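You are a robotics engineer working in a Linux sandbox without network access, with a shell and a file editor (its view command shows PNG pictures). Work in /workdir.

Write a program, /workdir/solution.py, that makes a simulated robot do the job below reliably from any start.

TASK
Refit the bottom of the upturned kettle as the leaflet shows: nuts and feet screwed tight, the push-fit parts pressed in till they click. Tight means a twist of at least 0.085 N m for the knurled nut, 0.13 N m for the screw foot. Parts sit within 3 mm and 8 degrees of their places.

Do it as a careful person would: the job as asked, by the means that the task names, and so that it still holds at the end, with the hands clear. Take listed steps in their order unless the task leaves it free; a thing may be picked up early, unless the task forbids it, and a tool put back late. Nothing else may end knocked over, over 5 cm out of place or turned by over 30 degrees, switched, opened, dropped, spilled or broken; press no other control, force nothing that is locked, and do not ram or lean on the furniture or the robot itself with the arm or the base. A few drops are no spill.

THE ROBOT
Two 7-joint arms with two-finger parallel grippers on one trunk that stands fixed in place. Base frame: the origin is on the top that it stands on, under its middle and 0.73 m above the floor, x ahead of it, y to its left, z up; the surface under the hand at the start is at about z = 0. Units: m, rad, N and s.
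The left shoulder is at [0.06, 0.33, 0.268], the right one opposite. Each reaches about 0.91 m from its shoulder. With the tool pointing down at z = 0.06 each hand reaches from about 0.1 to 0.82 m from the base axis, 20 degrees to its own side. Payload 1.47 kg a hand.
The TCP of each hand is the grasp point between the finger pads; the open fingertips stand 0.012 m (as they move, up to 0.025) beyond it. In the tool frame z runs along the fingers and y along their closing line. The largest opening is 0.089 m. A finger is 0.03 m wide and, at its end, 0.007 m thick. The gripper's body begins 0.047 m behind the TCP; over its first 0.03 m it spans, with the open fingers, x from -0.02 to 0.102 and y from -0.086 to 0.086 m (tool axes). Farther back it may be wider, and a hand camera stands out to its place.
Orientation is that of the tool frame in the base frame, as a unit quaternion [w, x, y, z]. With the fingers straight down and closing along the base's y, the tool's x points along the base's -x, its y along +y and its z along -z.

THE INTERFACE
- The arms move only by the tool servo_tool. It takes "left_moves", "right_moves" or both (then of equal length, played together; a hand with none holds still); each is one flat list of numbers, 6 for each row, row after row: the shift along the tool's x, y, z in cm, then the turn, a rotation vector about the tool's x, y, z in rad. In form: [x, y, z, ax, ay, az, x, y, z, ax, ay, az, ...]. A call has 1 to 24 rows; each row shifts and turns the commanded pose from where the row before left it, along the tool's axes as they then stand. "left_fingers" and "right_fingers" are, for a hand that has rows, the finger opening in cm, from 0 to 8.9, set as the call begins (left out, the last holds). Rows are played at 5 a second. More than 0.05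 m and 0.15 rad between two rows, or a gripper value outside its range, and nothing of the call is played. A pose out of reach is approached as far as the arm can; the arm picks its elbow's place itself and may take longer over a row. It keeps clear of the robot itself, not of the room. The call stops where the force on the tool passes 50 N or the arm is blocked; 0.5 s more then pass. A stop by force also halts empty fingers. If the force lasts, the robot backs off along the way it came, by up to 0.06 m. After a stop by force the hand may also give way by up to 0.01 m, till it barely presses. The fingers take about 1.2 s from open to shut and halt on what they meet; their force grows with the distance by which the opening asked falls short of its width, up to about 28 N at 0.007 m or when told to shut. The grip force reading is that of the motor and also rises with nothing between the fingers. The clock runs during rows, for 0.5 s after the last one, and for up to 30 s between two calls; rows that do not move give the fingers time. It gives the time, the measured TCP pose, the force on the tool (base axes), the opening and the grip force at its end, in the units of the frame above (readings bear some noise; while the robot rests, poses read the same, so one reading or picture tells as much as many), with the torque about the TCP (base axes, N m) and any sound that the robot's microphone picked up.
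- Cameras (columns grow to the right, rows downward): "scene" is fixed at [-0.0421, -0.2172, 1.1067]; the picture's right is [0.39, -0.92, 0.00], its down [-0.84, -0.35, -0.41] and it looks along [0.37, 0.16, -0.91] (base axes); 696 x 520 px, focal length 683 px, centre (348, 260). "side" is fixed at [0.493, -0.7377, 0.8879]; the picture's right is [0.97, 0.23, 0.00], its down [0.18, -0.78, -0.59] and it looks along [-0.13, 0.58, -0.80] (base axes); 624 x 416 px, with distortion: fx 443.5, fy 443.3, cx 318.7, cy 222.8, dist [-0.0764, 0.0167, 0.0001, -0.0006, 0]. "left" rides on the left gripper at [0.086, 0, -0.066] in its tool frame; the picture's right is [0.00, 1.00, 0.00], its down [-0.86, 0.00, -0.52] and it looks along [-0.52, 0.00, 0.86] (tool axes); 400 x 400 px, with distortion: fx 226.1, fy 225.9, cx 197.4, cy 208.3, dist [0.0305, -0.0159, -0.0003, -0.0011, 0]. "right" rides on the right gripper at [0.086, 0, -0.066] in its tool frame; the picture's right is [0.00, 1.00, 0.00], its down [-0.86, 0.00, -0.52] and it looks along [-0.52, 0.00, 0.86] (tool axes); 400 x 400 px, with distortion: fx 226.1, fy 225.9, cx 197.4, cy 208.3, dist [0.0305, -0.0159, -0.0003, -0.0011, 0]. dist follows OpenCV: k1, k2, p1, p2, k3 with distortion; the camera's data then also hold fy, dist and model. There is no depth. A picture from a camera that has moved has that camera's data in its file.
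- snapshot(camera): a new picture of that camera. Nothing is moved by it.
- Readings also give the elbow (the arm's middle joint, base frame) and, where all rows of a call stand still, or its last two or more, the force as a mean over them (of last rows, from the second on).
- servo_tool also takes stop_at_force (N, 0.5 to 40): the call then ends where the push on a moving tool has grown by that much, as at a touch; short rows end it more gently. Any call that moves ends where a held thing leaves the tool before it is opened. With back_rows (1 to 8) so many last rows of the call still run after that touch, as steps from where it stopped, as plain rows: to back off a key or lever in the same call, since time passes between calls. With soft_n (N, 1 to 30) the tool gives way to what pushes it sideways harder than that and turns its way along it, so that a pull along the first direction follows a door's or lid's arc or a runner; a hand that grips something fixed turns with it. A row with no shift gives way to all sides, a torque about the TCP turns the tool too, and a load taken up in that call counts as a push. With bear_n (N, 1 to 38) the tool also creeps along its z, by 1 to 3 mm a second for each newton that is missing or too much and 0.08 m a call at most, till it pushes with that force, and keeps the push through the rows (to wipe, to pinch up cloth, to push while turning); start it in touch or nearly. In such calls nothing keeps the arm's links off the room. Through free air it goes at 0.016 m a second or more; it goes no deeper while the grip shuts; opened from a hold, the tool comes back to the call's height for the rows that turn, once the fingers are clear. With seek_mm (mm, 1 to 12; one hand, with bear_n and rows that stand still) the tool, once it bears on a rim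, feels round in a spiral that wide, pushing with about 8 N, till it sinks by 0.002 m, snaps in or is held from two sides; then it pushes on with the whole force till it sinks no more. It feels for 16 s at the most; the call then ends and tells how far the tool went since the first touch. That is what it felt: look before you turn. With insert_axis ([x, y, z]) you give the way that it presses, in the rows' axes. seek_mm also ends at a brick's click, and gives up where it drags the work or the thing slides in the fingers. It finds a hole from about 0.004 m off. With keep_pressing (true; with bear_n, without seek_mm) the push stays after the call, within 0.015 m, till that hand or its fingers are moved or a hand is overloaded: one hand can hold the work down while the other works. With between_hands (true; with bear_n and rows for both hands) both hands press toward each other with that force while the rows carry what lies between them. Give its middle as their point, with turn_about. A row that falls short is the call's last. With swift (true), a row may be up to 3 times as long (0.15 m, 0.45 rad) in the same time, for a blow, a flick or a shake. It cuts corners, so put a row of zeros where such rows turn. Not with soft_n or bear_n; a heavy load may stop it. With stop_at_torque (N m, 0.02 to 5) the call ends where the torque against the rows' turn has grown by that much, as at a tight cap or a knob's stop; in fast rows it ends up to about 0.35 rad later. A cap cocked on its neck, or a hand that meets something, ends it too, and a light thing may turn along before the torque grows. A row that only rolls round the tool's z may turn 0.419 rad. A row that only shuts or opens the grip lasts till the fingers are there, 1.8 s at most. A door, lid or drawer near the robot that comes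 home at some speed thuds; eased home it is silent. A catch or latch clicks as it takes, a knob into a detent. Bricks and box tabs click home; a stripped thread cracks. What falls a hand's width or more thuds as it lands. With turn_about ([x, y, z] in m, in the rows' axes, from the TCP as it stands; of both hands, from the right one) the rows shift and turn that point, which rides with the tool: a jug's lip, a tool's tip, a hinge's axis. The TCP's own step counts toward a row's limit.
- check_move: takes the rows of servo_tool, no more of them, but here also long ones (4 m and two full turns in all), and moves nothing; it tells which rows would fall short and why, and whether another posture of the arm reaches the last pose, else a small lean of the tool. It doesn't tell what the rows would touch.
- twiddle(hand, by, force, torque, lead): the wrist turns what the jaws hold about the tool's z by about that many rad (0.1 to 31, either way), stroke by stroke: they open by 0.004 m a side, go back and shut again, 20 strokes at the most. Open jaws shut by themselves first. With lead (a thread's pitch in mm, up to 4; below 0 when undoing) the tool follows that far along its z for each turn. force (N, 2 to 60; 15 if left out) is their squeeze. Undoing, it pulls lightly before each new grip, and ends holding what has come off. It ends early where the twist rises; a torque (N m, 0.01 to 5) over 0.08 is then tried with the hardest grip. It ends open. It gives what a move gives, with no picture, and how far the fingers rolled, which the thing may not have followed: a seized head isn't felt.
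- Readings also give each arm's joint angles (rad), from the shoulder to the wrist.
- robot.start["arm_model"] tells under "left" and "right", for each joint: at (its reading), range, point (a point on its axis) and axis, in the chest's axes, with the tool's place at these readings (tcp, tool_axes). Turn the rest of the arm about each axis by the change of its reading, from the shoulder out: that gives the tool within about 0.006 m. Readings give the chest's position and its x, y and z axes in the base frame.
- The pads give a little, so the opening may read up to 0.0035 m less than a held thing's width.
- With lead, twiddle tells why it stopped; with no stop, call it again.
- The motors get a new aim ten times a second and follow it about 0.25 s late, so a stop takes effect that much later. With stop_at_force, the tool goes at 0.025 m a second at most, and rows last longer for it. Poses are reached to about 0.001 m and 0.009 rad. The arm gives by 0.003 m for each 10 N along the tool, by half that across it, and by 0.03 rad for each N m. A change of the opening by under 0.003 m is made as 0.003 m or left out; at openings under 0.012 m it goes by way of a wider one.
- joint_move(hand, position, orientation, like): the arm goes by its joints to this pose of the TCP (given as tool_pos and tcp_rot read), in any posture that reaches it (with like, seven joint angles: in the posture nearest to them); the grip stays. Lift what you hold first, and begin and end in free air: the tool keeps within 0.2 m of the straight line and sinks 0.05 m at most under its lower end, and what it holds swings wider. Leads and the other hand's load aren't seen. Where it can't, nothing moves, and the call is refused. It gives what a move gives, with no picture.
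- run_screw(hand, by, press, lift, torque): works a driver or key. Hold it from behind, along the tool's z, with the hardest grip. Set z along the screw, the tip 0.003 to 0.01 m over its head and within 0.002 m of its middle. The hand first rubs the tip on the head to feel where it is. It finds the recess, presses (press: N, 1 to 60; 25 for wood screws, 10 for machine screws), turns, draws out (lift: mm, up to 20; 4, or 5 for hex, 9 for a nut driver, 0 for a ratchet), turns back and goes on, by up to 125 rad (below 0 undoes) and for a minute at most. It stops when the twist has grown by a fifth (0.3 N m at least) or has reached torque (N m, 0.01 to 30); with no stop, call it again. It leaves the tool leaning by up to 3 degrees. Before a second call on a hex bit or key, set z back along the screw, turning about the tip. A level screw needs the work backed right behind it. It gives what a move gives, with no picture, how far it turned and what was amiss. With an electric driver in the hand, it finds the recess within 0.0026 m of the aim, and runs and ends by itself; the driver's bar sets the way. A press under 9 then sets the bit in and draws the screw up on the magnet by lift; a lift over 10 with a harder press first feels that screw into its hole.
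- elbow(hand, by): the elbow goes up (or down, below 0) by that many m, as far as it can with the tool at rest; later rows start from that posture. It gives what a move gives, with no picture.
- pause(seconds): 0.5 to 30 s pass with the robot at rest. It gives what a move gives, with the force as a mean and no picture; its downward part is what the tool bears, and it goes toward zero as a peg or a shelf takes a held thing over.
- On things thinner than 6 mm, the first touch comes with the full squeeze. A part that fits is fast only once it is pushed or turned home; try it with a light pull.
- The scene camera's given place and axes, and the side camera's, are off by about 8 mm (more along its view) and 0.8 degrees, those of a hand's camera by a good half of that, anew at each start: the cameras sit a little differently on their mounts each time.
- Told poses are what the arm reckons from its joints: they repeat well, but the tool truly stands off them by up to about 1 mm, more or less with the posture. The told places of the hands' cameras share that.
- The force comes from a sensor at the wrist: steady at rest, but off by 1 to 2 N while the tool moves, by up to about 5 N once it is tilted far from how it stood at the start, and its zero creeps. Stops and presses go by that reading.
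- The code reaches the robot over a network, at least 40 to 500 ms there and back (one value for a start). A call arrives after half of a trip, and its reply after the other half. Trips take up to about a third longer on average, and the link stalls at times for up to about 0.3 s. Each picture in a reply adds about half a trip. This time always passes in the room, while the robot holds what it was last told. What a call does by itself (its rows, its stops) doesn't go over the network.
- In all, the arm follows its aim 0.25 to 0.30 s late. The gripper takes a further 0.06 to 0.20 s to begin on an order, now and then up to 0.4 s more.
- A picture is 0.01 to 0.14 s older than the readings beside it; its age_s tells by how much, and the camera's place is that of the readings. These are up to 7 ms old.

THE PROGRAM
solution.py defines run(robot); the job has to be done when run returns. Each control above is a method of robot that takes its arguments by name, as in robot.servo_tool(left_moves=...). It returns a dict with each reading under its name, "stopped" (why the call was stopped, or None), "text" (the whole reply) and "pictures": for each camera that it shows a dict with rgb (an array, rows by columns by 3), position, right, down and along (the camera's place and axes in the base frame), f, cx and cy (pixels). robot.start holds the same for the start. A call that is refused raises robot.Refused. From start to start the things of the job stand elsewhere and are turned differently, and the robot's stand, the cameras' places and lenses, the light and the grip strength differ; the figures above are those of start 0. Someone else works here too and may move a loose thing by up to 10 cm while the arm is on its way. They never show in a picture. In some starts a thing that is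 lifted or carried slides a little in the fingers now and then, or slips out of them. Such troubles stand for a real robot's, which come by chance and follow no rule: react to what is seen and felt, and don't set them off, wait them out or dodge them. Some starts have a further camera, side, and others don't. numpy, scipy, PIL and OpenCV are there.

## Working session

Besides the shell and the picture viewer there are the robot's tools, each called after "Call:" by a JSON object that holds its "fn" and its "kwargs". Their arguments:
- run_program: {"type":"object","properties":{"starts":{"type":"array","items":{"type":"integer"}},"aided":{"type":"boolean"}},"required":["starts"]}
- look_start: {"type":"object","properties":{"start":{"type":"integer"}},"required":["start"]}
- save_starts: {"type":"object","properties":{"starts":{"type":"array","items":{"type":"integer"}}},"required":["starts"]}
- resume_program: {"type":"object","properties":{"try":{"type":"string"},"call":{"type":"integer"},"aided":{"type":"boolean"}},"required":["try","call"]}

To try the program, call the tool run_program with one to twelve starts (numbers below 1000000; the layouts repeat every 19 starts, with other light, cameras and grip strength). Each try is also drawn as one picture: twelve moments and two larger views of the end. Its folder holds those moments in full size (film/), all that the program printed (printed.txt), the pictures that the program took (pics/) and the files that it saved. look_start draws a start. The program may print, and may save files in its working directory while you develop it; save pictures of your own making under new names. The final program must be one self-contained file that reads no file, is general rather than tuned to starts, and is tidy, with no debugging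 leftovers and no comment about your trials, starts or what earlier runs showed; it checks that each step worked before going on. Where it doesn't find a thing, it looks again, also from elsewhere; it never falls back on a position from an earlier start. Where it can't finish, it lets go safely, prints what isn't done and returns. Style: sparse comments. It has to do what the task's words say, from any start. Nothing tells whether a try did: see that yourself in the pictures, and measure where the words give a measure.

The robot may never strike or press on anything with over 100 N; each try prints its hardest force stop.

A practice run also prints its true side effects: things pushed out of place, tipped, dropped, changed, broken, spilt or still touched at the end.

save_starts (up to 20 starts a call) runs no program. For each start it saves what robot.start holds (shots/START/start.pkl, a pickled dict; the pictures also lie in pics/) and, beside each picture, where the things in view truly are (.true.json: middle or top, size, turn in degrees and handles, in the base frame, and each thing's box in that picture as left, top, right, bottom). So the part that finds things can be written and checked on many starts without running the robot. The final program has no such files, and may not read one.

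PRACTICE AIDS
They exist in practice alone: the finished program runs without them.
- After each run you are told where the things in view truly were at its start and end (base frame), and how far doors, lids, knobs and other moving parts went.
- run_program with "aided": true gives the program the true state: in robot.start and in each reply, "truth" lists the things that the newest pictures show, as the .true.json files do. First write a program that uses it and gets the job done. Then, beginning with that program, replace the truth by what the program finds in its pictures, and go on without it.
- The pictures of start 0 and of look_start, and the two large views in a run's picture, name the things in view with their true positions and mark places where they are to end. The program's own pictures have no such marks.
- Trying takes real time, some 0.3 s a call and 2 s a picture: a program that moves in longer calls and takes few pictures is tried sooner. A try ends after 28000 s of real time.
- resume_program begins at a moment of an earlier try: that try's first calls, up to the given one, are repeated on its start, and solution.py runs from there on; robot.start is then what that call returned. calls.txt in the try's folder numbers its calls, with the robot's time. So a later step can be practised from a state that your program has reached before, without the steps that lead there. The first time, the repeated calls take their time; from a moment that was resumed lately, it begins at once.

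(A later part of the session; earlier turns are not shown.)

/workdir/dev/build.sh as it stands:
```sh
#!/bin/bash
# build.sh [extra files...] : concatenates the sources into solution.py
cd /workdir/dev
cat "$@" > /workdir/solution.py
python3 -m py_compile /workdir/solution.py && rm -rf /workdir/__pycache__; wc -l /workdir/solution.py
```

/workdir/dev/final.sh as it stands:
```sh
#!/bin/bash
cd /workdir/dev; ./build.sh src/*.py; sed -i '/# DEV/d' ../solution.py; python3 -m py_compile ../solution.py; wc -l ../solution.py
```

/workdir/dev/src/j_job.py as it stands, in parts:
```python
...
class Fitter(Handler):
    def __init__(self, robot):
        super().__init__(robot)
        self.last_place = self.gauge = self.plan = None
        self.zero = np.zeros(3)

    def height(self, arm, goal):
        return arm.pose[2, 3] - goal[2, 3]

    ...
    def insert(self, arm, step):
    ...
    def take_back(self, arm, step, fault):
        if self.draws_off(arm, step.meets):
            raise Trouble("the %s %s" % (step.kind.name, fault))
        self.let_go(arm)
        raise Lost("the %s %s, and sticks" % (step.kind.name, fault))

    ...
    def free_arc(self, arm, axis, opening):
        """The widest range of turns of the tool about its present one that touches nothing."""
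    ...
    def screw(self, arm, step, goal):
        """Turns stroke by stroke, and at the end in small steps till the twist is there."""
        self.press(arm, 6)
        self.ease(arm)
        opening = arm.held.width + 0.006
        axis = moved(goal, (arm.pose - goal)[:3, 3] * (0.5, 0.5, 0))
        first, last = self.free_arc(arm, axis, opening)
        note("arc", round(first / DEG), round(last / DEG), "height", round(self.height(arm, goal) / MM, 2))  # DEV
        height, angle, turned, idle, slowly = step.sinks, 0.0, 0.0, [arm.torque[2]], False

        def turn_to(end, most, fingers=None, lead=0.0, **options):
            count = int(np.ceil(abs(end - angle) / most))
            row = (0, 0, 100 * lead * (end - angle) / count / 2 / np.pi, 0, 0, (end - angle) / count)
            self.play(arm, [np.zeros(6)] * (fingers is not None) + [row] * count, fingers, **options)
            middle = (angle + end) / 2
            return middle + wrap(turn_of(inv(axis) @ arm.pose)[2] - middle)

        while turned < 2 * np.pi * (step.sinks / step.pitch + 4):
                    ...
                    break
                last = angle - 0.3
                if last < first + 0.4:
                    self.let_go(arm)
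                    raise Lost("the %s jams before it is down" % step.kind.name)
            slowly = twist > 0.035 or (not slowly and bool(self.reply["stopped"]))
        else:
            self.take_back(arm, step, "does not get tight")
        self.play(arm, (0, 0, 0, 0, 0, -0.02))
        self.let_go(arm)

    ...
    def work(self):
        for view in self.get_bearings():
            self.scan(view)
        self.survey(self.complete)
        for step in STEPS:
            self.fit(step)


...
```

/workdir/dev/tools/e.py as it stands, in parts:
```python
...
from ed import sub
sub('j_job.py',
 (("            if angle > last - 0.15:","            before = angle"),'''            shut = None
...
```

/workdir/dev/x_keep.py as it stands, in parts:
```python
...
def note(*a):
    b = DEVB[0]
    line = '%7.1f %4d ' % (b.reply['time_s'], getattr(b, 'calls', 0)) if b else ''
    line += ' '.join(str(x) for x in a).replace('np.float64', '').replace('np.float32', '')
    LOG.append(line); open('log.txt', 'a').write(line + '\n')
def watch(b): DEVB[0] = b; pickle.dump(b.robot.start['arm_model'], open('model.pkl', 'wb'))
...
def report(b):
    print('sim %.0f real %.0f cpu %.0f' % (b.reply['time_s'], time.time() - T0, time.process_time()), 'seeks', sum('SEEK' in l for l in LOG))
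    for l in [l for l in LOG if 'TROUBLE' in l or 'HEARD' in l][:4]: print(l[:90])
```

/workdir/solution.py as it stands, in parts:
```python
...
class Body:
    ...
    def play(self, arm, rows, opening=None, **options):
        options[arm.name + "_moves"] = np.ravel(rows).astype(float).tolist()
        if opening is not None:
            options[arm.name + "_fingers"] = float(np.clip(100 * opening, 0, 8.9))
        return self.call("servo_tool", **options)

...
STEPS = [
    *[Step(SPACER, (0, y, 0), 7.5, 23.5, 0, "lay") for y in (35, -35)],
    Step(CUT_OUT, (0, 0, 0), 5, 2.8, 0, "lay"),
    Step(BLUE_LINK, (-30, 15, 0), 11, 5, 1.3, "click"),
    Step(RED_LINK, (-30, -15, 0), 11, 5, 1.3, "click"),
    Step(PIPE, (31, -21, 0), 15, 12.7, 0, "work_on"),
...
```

```bash
cd /workdir && sed -n 1285,1856p solution.py | head -c 29500
```

```text
    thing.doubtful |= upset and len(views) < 3 and not any(steep(view.pose[:3, 3], thing) for view in views)
    thing.expected = not thing.doubtful
    if len(views) > 1 and not thing.propped:
        thing.pose = sharpen(views[-1:], thing.kind, thing.pose, 0.0015)


# ---------------------------------------------------------------- knowing the workplace

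EYE_AXIS = np.array([-0.5176, 0.0, 0.8556])
ALIKE = {VENT: SPACER, FOOT: SPACER, PADDLE: RED_LINK}
LOW_THINGS = (at(), shape(slab(4000, 4000, -100, 34)))


def eye_pose(target, distance, yaw, tilt):
    """The tool pose from which the hand's camera looks at a target; at a tilt of 31 degrees it looks straight down."""
    T = at(*target, yaw) @ spin(y=tilt) @ DOWN
    return moved(T, -T[:3, :3] @ (EYE_AXIS * distance + CAMERA))


def family(thing):
    return ALIKE.get(thing.kind, thing.kind)


def confusable(one, other):
    """Whether two sightings are of the same thing."""
    small, large = sorted([one, other], key=lambda thing: max(thing.kind.extent))
    if family(one) is family(other):
        return size((one.middle - other.middle)[:2]) < 0.008 + 0.3 * max(large.kind.extent)
    return family(small).paint in large.kind.paints and clearance([large.solid], small.middle[None, None], 0.0)[0] < 0.004


class Scene(Body):
    """What is known of the room, the kettle and the parts, and the looking that keeps it up to date."""

    def __init__(self, robot):
        super().__init__(robot)
        self.kettle = None
        self.leaflet = None
        self.sought = None
        self.refuted = []
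        self.upset = set()
        self.walls = []
        self.loose = []
        self.fitted = []
        x, y = np.mgrid[0:0.8:0.02, -0.56:0.57:0.02]
        self.cells = np.c_[x.ravel(), y.ravel(), 0 * x.ravel()]
        self.seen = np.zeros(len(self.cells), bool)
        self.bare = np.zeros(len(self.cells), bool)

    def solids(self):
        return [(self.kettle, KETTLE_HULL), LOW_THINGS] + [thing.solid for thing in self.known(COVER)]

    def known(self, kind):
        return sorted([thing for thing in self.loose if thing.kind is kind], key=lambda thing: -thing.trust)

    def assembly(self):
        """The kettle's top with the parts fitted so far, as one shape."""
        kinds = [step.kind for step in self.fitted]
        covered = COVER in kinds
        shown = self.fitted[kinds.index(SWITCH_ARM):] if covered else self.fitted
        bodies = [step.kind.body + np.r_[step.seat[:2, 3], 0, 0, 0, step.seat[2, 3], step.seat[2, 3], 0] for step in shown[::-1]]
        return np.vstack(bodies + [KETTLE[[0, -3, -2, -1]] if covered else KETTLE])

    def arm_solids(self):
        out = []
        for arm in self.arms:
            centres = arm.link_centres(arm.chain(arm.q[None]))[0] / MM
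            out.append((at(), shape(*[disc(2 * r, max(z - r, 0), z + r, x, y) for (x, y, z), r in zip(centres, LINKS[:, 4])], disc(140, 0, 14, *arm.base[:2] / MM))))
        return out

    def view(self, arm, picture):
        view = View(picture, arm.lens, hand_solids(arm))
        view.arm, view.tool = arm, arm.pose
        view.robot = self.arm_solids() + [(self.other(arm).pose, shape(slab(150, 180, -160, 25, 35)))]
        view.held = [(arm.pose @ arm.held.pose, arm.held.kind.body)] if arm.held else []
        arm.last_view = view
        return view

    def look(self, arm):
        self.call("pause", seconds=0.5)
        reply = self.robot.snapshot(camera=arm.name)
        return self.view(arm, reply["pictures"][arm.name])

    def go(self, arm, goal, posture=None):
        self.park(self.other(arm))
        self.travel(arm, goal, posture)

    def map_room(self, views, margin):
        masks = [~view.shadow(view.screens + view.robot + [(self.kettle, KETTLE_BULK)], int(4 + margin / MM)) for view in views]
        self.leaflet = spot_leaflet(views[:4], masks[:4])
        face = self.leaflet @ LEAFLET_LEAN
        self.walls = spot_walls(views, [mask & ~view.shadow([(face, LEAFLET)], 6) for view, mask in zip(views, masks)], self.leaflet)
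        extra = margin / MM
        self.room = CAMERA_STAND + [
            (face, shape(slab(60, 436 + 2 * extra, 0, 308 + extra, 27 - extra))), (self.leaflet, shape(slab(140, 436, 0, 130, 140))),
            *[(wall, shape(slab(1000, 4000, 0, 2000, 485 - extra))) for wall in self.walls]]
        self.plan_parking()

    def get_bearings(self):
        """Finds the kettle and the room from where the hands stand, then learns where the cameras sit."""
        views = [self.view(arm, self.robot.start["pictures"][arm.name]) for arm in self.arms]
        for arm in self.arms:
            q = np.r_[arm.q[:6], wrap(arm.q[6] + 80 * DEG)]
            q[6] = np.clip(q[6], arm.low[6] + 0.1, arm.high[6] - 0.1)
            self.swing(arm, q, arm.pose @ inv(arm.tool(arm.q[None])[0]) @ arm.tool(q[None])[0])
            views.append(self.look(arm))
        fits = []
        for view in views[1], views[0], views[3], views[2]:
            fits.append(spot_kettle(view))
            if fits[-1][1] > 0.6:
                break
        pose, agree = max(fits, key=lambda fit: fit[1])
        if agree < 0.3:
            raise Trouble("the kettle is not to be seen")
        self.kettle = at(*pose[:2, 3], KETTLE_TOP, heading(pose))
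        self.map_room(views, 0.018)
        for arm in self.arms:
            views += self.calibrate(arm)
        for view in views:
            view.pose = view.told @ view.arm.lens
        self.map_room(views, 0.0)
        return views

    def calibrate(self, arm):
        views, fits, yaws = [], [], []
        for distance, tilt in [(0.19, 0), (0.19, 31), (0.19, 0), (0.24, 15), (0.2, 20), (0.2, 0), (0.21, 31), (0.22, 10)]:
            goals = [eye_pose(self.kettle[:3, 3], distance, yaw, tilt * DEG) for yaw in ROUND[::2]]
            Q, costs = self.postures(arm, goals)
            for yaw in yaws:
                costs += 2 * np.maximum(np.cos(ROUND[::2] - yaw) + 0.3, 0) ** 2
            costs[self.gaps(arm, Q)[1] < 0.018] = np.inf
            best = costs.argmin()
            if not np.isfinite(costs[best]):
                continue
            self.go(arm, goals[best], Q[best])
            view = self.look(arm)
            fit, agree = match_kettle(view, self.kettle, 0.028)
            if agree > 0.45:
                views.append(view)
                fits.append(fit)
                yaws.append(ROUND[::2][best])
            if len(views) >= 4:
                kettle, agree, lens = fit_lens(views, fits)
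                if agree > 0.5:
                    self.kettle, arm.lens = kettle, lens
                    return views
        raise Trouble("the %s camera does not show the kettle well" % arm.name)

    def table_mask(self, view):
        """The pixels in which nothing hides the table."""
        standing = [(self.kettle, KETTLE_HULL), (self.leaflet @ LEAFLET_LEAN, LEAFLET), (self.leaflet, shape(slab(160, 430, 0, 2, 78)))]
        hidden = view.shadow(view.screens + view.robot + view.held, 5) | view.shadow(CAMERA_STAND + standing, 3)
        rows, columns = np.indices(hidden.shape)
        points = view.on_level(np.dstack([columns, rows]), 0).reshape(hidden.shape + (3,))
        for wall in self.walls:
            hidden |= carry(inv(wall), points)[..., 0] > -0.004
        return ~hidden & (size(points - view.pose[:3, 3]) < 0.62)

    def well_seen(self, view, points):
        way = view.pose[:3, 3] - points
        return view.holds(view.project(points), 14) & (size(way) < 0.43) & (way[:, 2] > 0.66 * size(way))

    def in_reach(self, points):
        reach = np.minimum(*[size((points - arm.base)[:, :2]) for arm in self.arms])
        free = clearance(self.room + [(self.kettle, KETTLE_BULK)], (points * (1, 1, 0) + 0.005 * UP)[:, None], 0.0)
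        return (reach > 0.085) & (reach < 0.72) & (points[:, 0] > -0.005) & (free > 0.004)

    def scan(self, view):
        """Brings the list of loose things up to date with a picture; returns the things that it shows."""
        clear = self.table_mask(view)
        if clear.mean() < 0.04:
            return []
        found = self.scan_cover(view, clear)
        clear &= ~view.shadow([thing.solid for thing in self.known(COVER)], 4)
        if clear.mean() < 0.02:
            return found
        evidence = Evidence(view, clear)
        bare = np.float32(evidence.filled < -0.5)
        pixels, shown = view.project(self.cells), self.well_seen(view, self.cells)
        shown &= sample(cv2.erode(np.float32(clear), np.ones((7, 7))), pixels) > 0.5
        self.seen |= shown
        self.bare[shown] = sample(cv2.blur(bare, (11, 11)), pixels[shown]) > 0.85

        def gone(thing):
            """Whether bare table shows in its place, or this picture should show it better than the one that did."""
            spots, distance = view.project(thing.filling()), size(thing.middle - view.pose[:3, 3])
            if thing.kind is COVER or distance > 0.45:
                return False
            open_share, bare_share = (np.mean(sample(mask, spots) * view.holds(spots, 8)) for mask in (np.float32(clear), bare))
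            return bare_share > 0.7 or open_share > 0.99 and thing.trust < 0.45 * min(1, 0.2 / distance)

        covers = [thing.solid for thing in self.known(COVER)]
        earlier = [thing for thing in self.loose if not gone(thing) and (thing.kind is COVER or clearance(covers, thing.middle[None, None], 0.0)[0] > 0)]
        for thing in evidence.things(self.sought):
            distance = size(thing.middle - view.pose[:3, 3])
            thing.trust *= min(1, 0.2 / distance)
            thing.evidence = [evidence] if distance < CLOSE else []
            thing.doubtful = thing.trust < 0.16
            if thing.doubtful and (thing.kind is not self.sought or any(size(thing.middle - place) < 0.015 for place in self.refuted)):
                continue
            if not self.in_reach(thing.middle[None])[0]:
                continue
            same = [old for old in earlier if confusable(old, thing)]
            plain = thing.trust > 0.4 or thing.trust > 0.22 and all(old.kind is thing.kind for old in same)
            if thing.evidence and plain or all(thing.weight > old.weight for old in same):
                earlier = [old for old in earlier if old not in same]
                found.append(thing)
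        self.loose = earlier + [thing for thing in found if thing not in earlier]
        return found

    def scan_cover(self, view, clear):
        if any(step.kind is COVER for step in self.fitted) or any(arm.held and arm.held.kind is COVER for arm in self.arms):
            return []

        def share_shown(pose):
            rim = view.project(carry(pose, np.c_[0.07 * np.cos(ROUND), 0.07 * np.sin(ROUND), 0.035 + 0 * ROUND]))
            return np.mean(sample(np.float32(clear), rim) * view.holds(rim))

        pose, agree = spot_cover(view, clear)
        cover = Thing(COVER, pose, agree * share_shown(pose) * (agree > 0.5))
        if self.sought is COVER:
            fallen, trust = spot_fallen_cover(view, [old.pose for old in self.known(COVER)] + leaning_guesses(view, clear))
            if trust > agree * (cover.trust > 0.15):
                cover = Thing(COVER, fallen, trust)
        cover.expected = True
        for old in self.known(COVER):
            if cover.trust > 0.35 or cover.trust > old.trust or (share_shown(old.pose) > 0.55 and apart(old.pose, cover.pose) > 0.02):
                self.loose.remove(old)
        if cover.trust < 0.15 or self.known(COVER):
            return []
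        self.loose.append(cover)
        return [cover]

    def survey(self, enough, distance=0.3, near=None):
        """Looks at the table, or at the part of it near a given place, the largest unseen piece first."""
        wanted = self.in_reach(self.cells)
        worth = wanted * (1.0 if near is None else np.interp(size((self.cells - near)[:, :2]), (0.04, 0.13, 0.17), (6, 1, 0)))
        if not worth.any():
            return
        plans = []
        for arm in self.arms:
            targets = self.cells[self.random.choice(len(worth), 110, p=worth / worth.sum())]
            goals = [eye_pose(target, distance, self.random.uniform(0, 2 * np.pi), self.random.choice([10, 31]) * DEG) for target in targets]
            Q, costs = self.postures(arm, goals)
            costs[self.gaps(arm, Q)[1] < 0.025] = np.inf
            for goal, q, cost in zip(goals, Q, costs):
                if cost < 3:
                    view = copy.copy(arm.last_view)
                    view.pose = goal @ inv(view.tool) @ view.pose
                    view.screens = [(goal, view.screens[0][1])]
                    shown = wanted & self.well_seen(view, self.cells)
                    shown[shown] = view.sees(self.cells[shown] + 0.003 * UP, self.room[:3] + [(self.kettle, KETTLE_HULL)])
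                    plans.append((arm, goal, q, cost, shown))
        last = None
        while plans and not enough():
            gains = [worth[shown & ~self.seen].sum() * (1 if arm is last else 0.6) / (1 + 0.3 * cost) for arm, _, _, cost, shown in plans]
            last, goal, q, _, shown = plans.pop(int(np.argmax(gains)))
            if worth[shown & ~self.seen].sum() < 4:
                break
            try:
                self.go(last, goal, q)
            except Trouble:
                continue
            self.scan(self.look(last))
            worth = worth * np.where(shown, 0.4, 1)

    def look_round(self, thing):
        """Goes to where a thing shows from another side."""
        eyes = [evidence.view.pose[:3, 3] for evidence in thing.evidence] + thing.eyes
        options, from_above = [], thing.kind in self.upset and not any(steep(eye, thing) for eye in eyes)
        for arm in [thing.evidence[-1].view.arm] if thing.evidence else self.arms:
            goals = np.array([eye_pose(thing.middle, distance, yaw, tilt * DEG) for yaw in ROUND[::2]
                              for distance, tilt in ((0.165, 0), (0.175, 20), (0.185, 31), (0.19, 45), (0.19, -12))])
            Q, costs = self.postures(arm, goals, 0.04)
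            costs[self.hand_gap(arm, goals, 0.04) < 0.01] = np.inf
            for goal, q, cost in zip(goals, Q, costs):
                eye = carry(goal, CAMERA)
                if np.isfinite(cost) and not blocked(KETTLE_HULL, carry(inv(self.kettle), thing.middle[None]), carry(inv(self.kettle), eye))[0]:
                    cost += sum(40 * max(0.13 - size(eye - other), 0) for other in eyes) + 9 * (from_above and not steep(eye, thing))
                    options.append((cost, arm, goal, q))
        if not options:
            self.dismiss(thing)
            raise Trouble("no good view of the %s" % thing.kind.name)
        _, arm, goal, q = min(options, key=lambda option: option[0])
        thing.eyes.append(carry(goal, CAMERA))
        self.fingers(arm, 0.04)
        self.go(arm, goal, q)
        return arm

    def dismiss(self, thing):
        self.loose = [old for old in self.loose if old is not thing]
        self.refuted.append(thing.middle)

    def check_alike(self, kind):
        """Looks closely at what may have been mistaken for something else from afar."""
        alike = [thing for thing in self.loose if ALIKE.get(kind, kind) is family(thing) and not thing.measured]
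        needed = [step.kind for step in STEPS[len(self.fitted):]]
        for thing in sorted(alike, key=lambda thing: (needed.count(thing.kind) - len(self.known(thing.kind)), thing.trust)):
            if not self.known(kind) and thing in self.loose:
                self.examine(self.look_round(thing), thing)

    def find(self, kind, near=None):
        for distance, place in [(0.23, near)] * (near is not None) + [(0.3, None), (0.3, None), (0.2, None)]:
            if place is None:
                self.check_alike(kind)
            if not self.known(kind):
                self.sought, self.seen[:] = kind, False
                self.survey(lambda: self.known(kind), max(distance, 0.3 * (kind is COVER)), place)
        if not self.known(kind):
            raise Lost("no %s is to be seen" % kind.name)
        return self.known(kind)[0]

    def examine(self, arm, thing):
        """Takes a close look at a thing; returns it as it is now, or None where it is no longer there."""
        view = self.look(arm)
        found = [new for new in self.scan(view) if family(new) is family(thing)]
        new = min(found, key=lambda new: size(new.middle - thing.middle), default=None)
        if new is None or size(new.middle - thing.middle) > 0.012 + 0.3 * max(thing.kind.extent):
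            if thing in self.loose and thing.misses < 2 and new is None:
                thing.misses += 1
                thing.doubtful = not thing.measured
                return thing
            self.dismiss(thing)
            return None
        self.loose = [old for old in self.loose if old is not thing or old is new]
        if new.kind is COVER:
            new.pose = sharpen([view], COVER, new.pose, 0.0015)
        elif new.evidence:
            others = [old.solid for old in self.loose if old is not new and old.kind is not COVER]
            new.propped = clearance(others, new.filling()[None], 0.0)[0] < 1.5 * MM
            if size(new.middle - thing.middle) < 0.014:
                new.evidence = [old for old in thing.evidence if old.view.arm is arm and apart(old.view.pose, view.pose) > 0.04][-2:] + new.evidence
                new.rivals += [thing] * thing.expected
            decide(new, thing.kind in self.upset and not thing.expected)
        new.measured = True
        return new if new.kind is thing.kind else None

    def track_kettle(self, view, span=0.004):
        """Measures the kettle anew, since it is loose in its cradle."""
        body = self.assembly()
        pose = search([view], body, self.kettle, grid(FLAT, (span, 0.001), (span, 0.001), (8 * span, 0.016)), view.held, every=2)
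        pose, agree, _ = refine([view], body, pose, others=view.held)
        if agree > 0.33:
            self.kettle = pose
        elif span < 0.01:
            self.track_kettle(view, 0.012)
        else:
            raise Trouble("the kettle is not where it was")


# ---------------------------------------------------------------- planning grasps

PAD_GAP = 1.7 * MM


class Plan:
    """A way to a tool pose: by the joints to the hover pose, then straight in."""

    def __init__(self, cost, arm, goal, hover, posture, opening, tag):
        self.cost, self.arm, self.goal, self.hover, self.posture, self.opening, self.tag = cost, arm, goal, hover, posture, opening, tag
        self.way = (hover - goal)[:3, 3] / apart(hover, goal)


class Grasp:
    """A tool pose in a part's frame; lay is the turn to set the part down in, None where it goes to the kettle."""

    def __init__(self, pose, width, cost=0.0, lay=None):
        self.pose, self.width, self.cost, self.lay = pose, width, cost, lay
        self.onward = None


def closings(kind, up):
    """The level lines that a part can be pinched along: prism, frame (y along the line, z up) and width."""
    for prism, axes in kind.pinches:
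        low, high = bounds(prism)
        if axes != "r":
            lines = [np.eye(3)["xyz".index(axis)] for axis in axes]
        elif abs(up[2]) > 0.7:
            lines = np.c_[np.cos(ROUND), np.sin(ROUND), 0 * ROUND][:12]
        else:
            lines = [np.cross(UP, up) / size(up[:2])]
        for line in lines:
            if abs(line @ up) < 0.45:
                ahead = np.cross(line, up) / size(np.cross(line, up))
                T = at(*(low + high) / 2)
                T[:3, :3] = np.c_[ahead, line, np.cross(ahead, line)]
                yield prism, T, 2 * prism[0, 2] if axes == "r" else np.abs(line) @ (high - low)


def fitting_grasps(step):
    """Grasps from straight above on the upright part."""
    for _, T, width in closings(step.kind, UP):
        if width < 0.05:
            for half in 0, np.pi:
                yield Grasp(at(*T[:2, 3], step.tip + fingertip(width), heading(T) + half) @ DOWN, width)


def moving_grasps(thing, righting, cramped=False):
    """Grasps to set a part down elsewhere: as it lies or, with the hand leaning one way and then the other,
    a quarter turn nearer upright. For a cramped place there are also grasps with the pads' edges."""
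    kind, up = thing.kind, thing.pose[2, :3]
    filling = carry(inv(thing.pose), thing.filling())
    face = np.mgrid[-16:16.1, 0:1, -16:16.1].reshape(3, -1).T * MM
    aside, deep = np.mgrid[-20:20.1, -5:14:0.5].reshape(2, -1) * MM
    zones = np.digitize(aside, (-0.012, -0.006, 0.006, 0.012)) * 2 + (deep > 0.003) if cramped else 0 * aside
    for prism, T, width in closings(kind, up):
        touch = face[depth(prism, carry(T, face + (0, width / 2 - 0.25 * MM, 0))) < 0]
        points = carry(inv(T), filling)
        turns = [0] if not righting else [turn for turn in (np.pi / 2, -np.pi / 2) if (spin(y=turn) @ inv(T))[2, 2] > up[2] + 0.5]
        for turn in turns:
            leans = -np.sign(turn) * np.array([30, 36, 45, 54, 60]) if turn else np.array([0, 20, -20, 35, -35, 50, -50, 60, -60])
            for lean in leans * DEG:
                x, _, z = (touch @ spin(y=lean)[:3, :3]).T
                covered = ((np.abs(x - aside[:, None]) < PAD - MM) & (z > -deep[:, None]) & (z < 0.024 - deep[:, None])).sum(1) / len(touch)
                before, after = (-aside * np.sin(a) - deep * np.cos(a) - PAD * abs(np.sin(a)) - carry(spin(y=b), points)[:, 2].min()
                                 for a, b in ((lean, 0), (lean + turn, turn)))
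                drop = np.maximum(PAD_GAP - after, 0)
                cost = 0.7 / (covered + 0.02) + 20 * np.abs(aside) + 0.8 * lean ** 2 + (drop > 0) + drop * (300 + 900 * (kind.extent[2] > 0.02))
                cost += 3 * (kind is PILOT and width > 0.02)
                for floor, zone in itertools.product((PAD_GAP,) if turn or cramped else (PAD_GAP, 0.005, 0.008), set(zones)):
                    allowed = (before >= floor) & (covered > 0.13) & (zones == zone)
                    i = np.where(allowed, cost, np.inf).argmin()
                    if allowed[i]:
                        for half in 0, np.pi:
                            pose = T @ spin(y=lean) @ at(aside[i], 0, fingertip(width) - deep[i], half) @ DOWN
                            lay = (spin(y=turn) @ inv(T) if turn else thing.pose).copy()
                            lay[:3, 3] = 0
                            if carry(at(z=drop[i]) @ kind.resting(lay) @ pose, palm_balls(width + 0.012)[:, :3]).T[2].min() > 0.026:
                                yield Grasp(pose, width, cost[i], lay)


def wall_grasps():
    """Grasps on the wall of the upturned cover; near a screw hole they keep clear of its notch."""
    for hole, aside, half in itertools.product((60, 180, 300), (-28, -14, 0, 14, 28), (-90, 90)):
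        yield Grasp(at(yaw=(hole + aside) * DEG) @ at(0.0713, 0, 0.02 - fingertip(0.005), half * DEG), 0.005, lay=UPRIGHT)


class Planner(Scene):
    def __init__(self, robot):
        super().__init__(robot)
        self.seating = {}
        self.tried = []
        self.stay = 1.5

    def fine_gap(self, poses, opening):
        """How far the hand keeps from everything but the table under its fingers."""
        near = [thing.solid for thing in self.loose if size(poses[:, :3, 3] - thing.middle).min() < 0.2 and not thing.open_above]
        solids = self.room + near + [(self.kettle, KETTLE_BULK), (self.kettle, self.assembly())]
        fingers, palm = finger_balls(opening), palm_balls(opening)
        return np.minimum(clearance(solids, carry(poses, fingers[:, :3]), fingers[:, 3], 0.01),
                          clearance(solids + [TABLE], carry(poses, palm[:, :3]), palm[:, 3] + 0.004, 0.01))

    def plans(self, arms, goals, opening, costs=None, tags=None):
        """Plans for those tool poses that can be reached, straight down or along the fingers."""
        goals = np.array(goals)
        gaps = self.fine_gap(goals, opening)
        free = np.flatnonzero(gaps > 0.3 * MM)
        leaning = free[goals[free, 2, 2] > -0.98]
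        index, ways = np.r_[free, leaning], np.vstack([np.tile(UP, (len(free), 1)), -goals[leaning, :3, 2]])
        if not len(index):
            return []
        goals, gaps, rise = goals[index], gaps[index], np.full(len(index), 0.05)
        for _ in range(12):
            cramped = self.hand_gap(arms[0], moved(goals, ways * rise[:, None]), opening) < 0.012
            rise += 0.01 * cramped
            if not cramped.any():
                break
        for share in 0.12, 0.3, 0.5, 0.75:
            gaps = np.minimum(gaps, self.fine_gap(moved(goals, ways * rise[:, None] * share), opening))
        keep = np.flatnonzero(~cramped & (gaps > 0.3 * MM))
        hovers = moved(goals, ways * rise[:, None])
        out = []
        for arm in arms if len(keep) else []:
            for k, q, cost in zip(keep, *self.postures(arm, hovers[keep], opening, [goals[keep]])):
                cost += 400 * max(0.0055 - gaps[k], 0) + 8 * rise[k] + (0 if costs is None else costs[index[k]])
                cost += sum(3 for old in self.tried if old.arm is arm and apart(old.goal, goals[k]) < 0.025 and size(turn_of(inv(old.goal) @ goals[k])) < 0.5)
                if np.isfinite(cost):
                    out.append(Plan(cost, arm, goals[k], hovers[k], q, opening, index[k] if tags is None else tags[index[k]]))
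        return out

    def stands_at(self, arm, pose):
        return apart(arm.pose, pose) < 0.016 and size(turn_of(inv(arm.pose) @ pose)) < 0.22

    def cheapest(self, plans):
        """The best plan; one whose hover pose the hand already has counts for more."""
        return min(filter(None, plans), key=lambda plan: plan.cost - self.stay * self.stands_at(plan.arm, plan.hover), default=None)

    def seat_plans(self, arms, step, grasp):
        """Plans to bring a part in this grasp to its seat, at each turn that suits it."""
        yaws = np.arange(0, 2 * np.pi - 0.01, step.kind.period or 15 * DEG)
        return self.plans(arms, [self.kettle @ step.seat @ at(yaw=yaw) @ grasp.pose for yaw in yaws], grasp.width + 0.006)

    def best_grasp(self, thing, grasps, arms):
        best = None
        grasps = sorted(grasps, key=lambda grasp: grasp.cost)
        for margin, extra in (0.012, 0), (0.007, 2.5):
            for first in range(0, len(grasps), 48):
                for width in {round(grasp.width, 4) for grasp in grasps[first:first + 48]}:
                    some = [grasp for grasp in grasps[first:first + 48] if round(grasp.width, 4) == width]
                    if best is None or some[0].cost + extra < best.cost + self.stay - 0.5:
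                        costs = [grasp.cost + extra for grasp in some]
                        plans = self.plans(arms, [thing.pose @ grasp.pose for grasp in some], min(width + margin, 0.0885), costs, some)
                        if thing.kind is COVER:  # one that leans is drawn away from its prop
                            plans = [plan for plan in plans if plan.way @ plan.goal[:3, 2] < -0.97]
                        best = self.cheapest(plans + [best])
        return best

    def seating_grasps(self, arm, step):
        """The grasps with which an arm can bring the step's part to its seat."""
        if self.seating.get(arm, (None,))[0] is not step:
            grasps, onward, load, arm.load = list(fitting_grasps(step)), {}, arm.load, arm.load[:0]
            for grasp in grasps:
                key = round((heading(grasp.pose) + 1e-3) % step.kind.period, 2) if step.kind.period else 0
                if key not in onward:
                    onward[key] = min(self.seat_plans([arm], step, grasp), key=lambda plan: plan.cost, default=None)
                grasp.onward = onward[key]
                grasp.cost = grasp.onward.cost if grasp.onward else np.inf
            self.seating[arm], arm.load = (step, [grasp for grasp in grasps if grasp.onward]), load
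        return self.seating[arm][1]

    def plan_grasp(self, thing, step):
        """The grasp that takes a part to its seat or, failing that, one that brings it nearer to being so taken."""
        if thing.kind is COVER and thing.pose[2, 2] < 0.9999:
            by_boss = [Grasp(grasp.pose, grasp.width, lay=UPRIGHT) for grasp in fitting_grasps(step)]
            return self.best_grasp(thing, wall_grasps() if thing.open_above else by_boss, self.arms)
        plan = None
        if not thing.propped:
            righting = [] if thing.upright else list(moving_grasps(thing, True))
            choices = [self.seating_grasps(arm, step) if thing.upright else righting for arm in self.arms]
            plan = self.cheapest([self.best_grasp(thing, grasps, [arm]) for arm, grasps in zip(self.arms, choices)])
        excess = plan.cost - min(grasp.cost for grasps in choices for grasp in grasps) if plan else np.inf
        if excess > 2.5 + 3 * thing.shifts:
            shift = self.best_grasp(thing, moving_grasps(thing, False), self.arms)
            if shift and shift.cost + 0.5 < excess:
                return shift
        return plan or self.best_grasp(thing, moving_grasps(thing, False, True), self.arms)

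    def free_spots(self, arms, kind):
        """Bare places on the table with room for the hand, the best first."""
        radius = size(kind.extent[:2]) / 2
        tall = self.room + [(self.kettle, KETTLE_HULL)] + [(at(*arm.base), shape(disc(150, 0, 300))) for arm in self.arms]
        column = self.cells[:, None] + UP * np.array([[0.01], [0.15
```

```bash
cd /workdir && sed -n 1285,1856p solution.py | tail -c +29501
```

```text
]])
        roomy = clearance(tall, column, 0.0, 0.16)
        around = clearance([thing.solid for thing in self.loose], column[:, :1], radius, 0.06)
        bare = np.array([self.bare[size(self.cells - cell) < radius + 0.022].all() for cell in self.cells])
        cost = 1.5 * size((self.cells - arms[0].pose[:3, 3])[:, :2]) - 7 * roomy - 14 * around
        cost += sum(5 * np.maximum(np.abs(size(self.cells - arm.base) - 0.38) - 0.08, 0) for arm in arms)
        cost += 3 * (~bare | (np.abs(self.cells[:, 1]) + radius > 0.54)) + 9 * (around < 0.02) + 9 * (roomy < 0.05 + radius)
        spots = []
        for _ in range(6):
            spots.append((self.cells[cost.argmin()], cost.min()))
            cost = cost + 9 * (size(self.cells - spots[-1][0]) < 0.07)
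        return spots

    def onward_costs(self, step, places, resting):
        """What it costs to take a part again from each place."""
        if resting[2, 2] > 0.97:
            options = [(arm, grasp) for arm in self.arms for grasp in self.seating_grasps(arm, step)[:4 if step.kind.period else 1]]
        else:
            grasps = sorted(moving_grasps(Thing(step.kind, resting, 1), True), key=lambda grasp: grasp.cost)
            options = [(arm, grasp) for arm in self.arms for grasp in grasps[:3]]
        costs, loads = np.full(len(places), 15.0), [arm.load for arm in self.arms]
        for arm, grasp in options:
            arm.load = arm.load[:0]
            for plan in self.plans([arm], places @ resting @ grasp.pose, min(grasp.width + 0.012, 0.0885)):
                costs[plan.tag] = min(costs[plan.tag], plan.cost + grasp.cost)
        self.arms[0].load, self.arms[1].load = loads
        return costs if step.kind.period or abs(resting[2, 2]) < 0.97 else np.repeat(costs.reshape(-1, 12).min(1), 12)

    def plan_put(self, arm, step, lay):
        """Where to set the held part down, so that it can be taken well from there. The plan's tag is the part as it will lie."""
        held = arm.held
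```

```bash
cd /workdir && python3 - <<'E'
import sys
sys.path.insert(0,'dev'); from ed import sub
sub('j_job.py',
('''        first, last = self.free_arc(arm, axis, opening)
''','''        first, last = self.free_arc(arm, axis, opening)
        if last - first < 0.25:
            self.take_back(arm, step, "has no room to be turned")
'''))
E
grep -n "def run" -A22 dev/src/j_job.py; grep -h "arc" runs/058_*/log.txt | head -5
```

```text
563:def run(robot):
564-    fitter = Fitter(robot)
565-    watch(fitter)  # DEV
566-    try:
567-        fitter.work()
568-    except (Trouble, robot.Refused) as trouble:
569-        print("Stopped:", trouble)
570-    try:
571-        fitter.recover()
572-        for arm in fitter.arms:
573-            fitter.park(arm)
574-    except (Trouble, robot.Refused) as trouble:
575-        print("While clearing the hands:", trouble)
576-    left = [step.kind.name for step in STEPS if step not in fitter.fitted]
577-    print("Not done: " + ", ".join(left) if left else "All parts are fitted.")
578-    report(fitter)  # DEV
  775.3  486 arc -50 20 height 3.0
 1051.4  665 arc -5 65 height 3.8
 1571.6 1023 arc -140 185 height 4.8
 1701.5 1092 arc -70 250 height 5.2
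 1826.1 1161 arc -35 290 height 4.9
```

```bash
cd /workdir && grep -h " arc " runs/05[58]_*/log.txt runs/04[01]_*/log.txt | awk '{print $5-$4}' | sort -n | uniq -c | head -8
python3 - <<'E'
import sys
sys.path.insert(0,'dev'); from ed import sub
sub('j_job.py',
('''    watch(fitter)  # DEV
    try:
        fitter.work()
    except (Trouble, robot.Refused) as trouble:''','''    watch(fitter)  # DEV
    faults = Trouble, robot.Refused, ArithmeticError, LookupError, ValueError
    try:
        fitter.work()
    except faults as trouble:'''),
('''    except (Trouble, robot.Refused) as trouble:
        print("While''','''    except faults as trouble:
        print("While'''))
E
grep -n "# DEV" dev/src/j_job.py | grep -i "trouble\|twist\|tight"
```

```text
      2 50
      1 55
      4 60
      2 65
     66 70
      5 75
     63 320
     48 325
497:            note("stroke", slowly, round(turned / 2 / np.pi, 2), "twist", round(twist, 3), "w", round(arm.opening / MM, 1), (arm.force - self.zero).round(1), bool(self.reply["stopped"]))  # DEV
543:                note("TROUBLE", trouble)  # DEV
```

```bash
cd /workdir && python3 - <<'E'
import sys
sys.path.insert(0,'dev'); from ed import sub
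sub('j_job.py',
('''        self.zero = np.zeros(3)

''','''        self.zero = np.zeros(3)
        self.twists = []

'''),
('''        self.play(arm, (0, 0, 0, 0, 0, -0.02))
''','''        self.twists.append("%s %.2f" % (step.kind.name, twist))
        self.play(arm, (0, 0, 0, 0, 0, -0.02))
'''),
('''                note("TROUBLE", trouble)  # DEV
''','''                note("TROUBLE", trouble)  # DEV
                print("Setback:", trouble)
'''),
('''    left = [step.kind.name for step in STEPS if step not in fitter.fitted]
''','''    left = [step.kind.name for step in STEPS if step not in fitter.fitted]
    print("Tightened to (N m):", ", ".join(fitter.twists) or "nothing")
'''))
E
sed -i "s/if 'TROUBLE' in l or 'HEARD' in l/if 'HEARD' in l/" dev/x_keep.py
dev/final.sh; rm -rf __pycache__; cp solution.py dev/final_v1.py; tail -50 solution.py
```

```text
2459 /workdir/solution.py
2422 ../solution.py
    def fit(self, step):
        self.last_place, self.sought, self.tried, self.refuted = None, None, [], []
        for _ in range(6):
            try:
                self.plan = None
                self.recover()
                arm = self.take(step)
                self.insert(arm, step)
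                self.fitted.append(step)
                self.track_kettle(self.look(arm))
                return
            except Lost:
                raise
            except Trouble as trouble:
                print("Setback:", trouble)
                if step in self.fitted:
                    return
                reason = trouble
                self.upset |= {step.kind} & STUBBY
                self.tried += [self.plan] * (self.plan is not None)
        raise reason

    def complete(self):
        wanted = [step.kind for step in STEPS] + [HOLDER]
        return all(sum(thing.trust > 0.22 for thing in self.known(kind)) >= wanted.count(kind) for kind in wanted)

    def work(self):
        for view in self.get_bearings():
            self.scan(view)
        self.survey(self.complete)
        for step in STEPS:
            self.fit(step)


def run(robot):
    fitter = Fitter(robot)
    faults = Trouble, robot.Refused, ArithmeticError, LookupError, ValueError
    try:
        fitter.work()
    except faults as trouble:
        print("Stopped:", trouble)
    try:
        fitter.recover()
        for arm in fitter.arms:
            fitter.park(arm)
    except faults as trouble:
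        print("While clearing the hands:", trouble)
    left = [step.kind.name for step in STEPS if step not in fitter.fitted]
    print("Tightened to (N m):", ", ".join(fitter.twists) or "nothing")
    print("Not done: " + ", ".join(left) if left else "All parts are fitted.")
```

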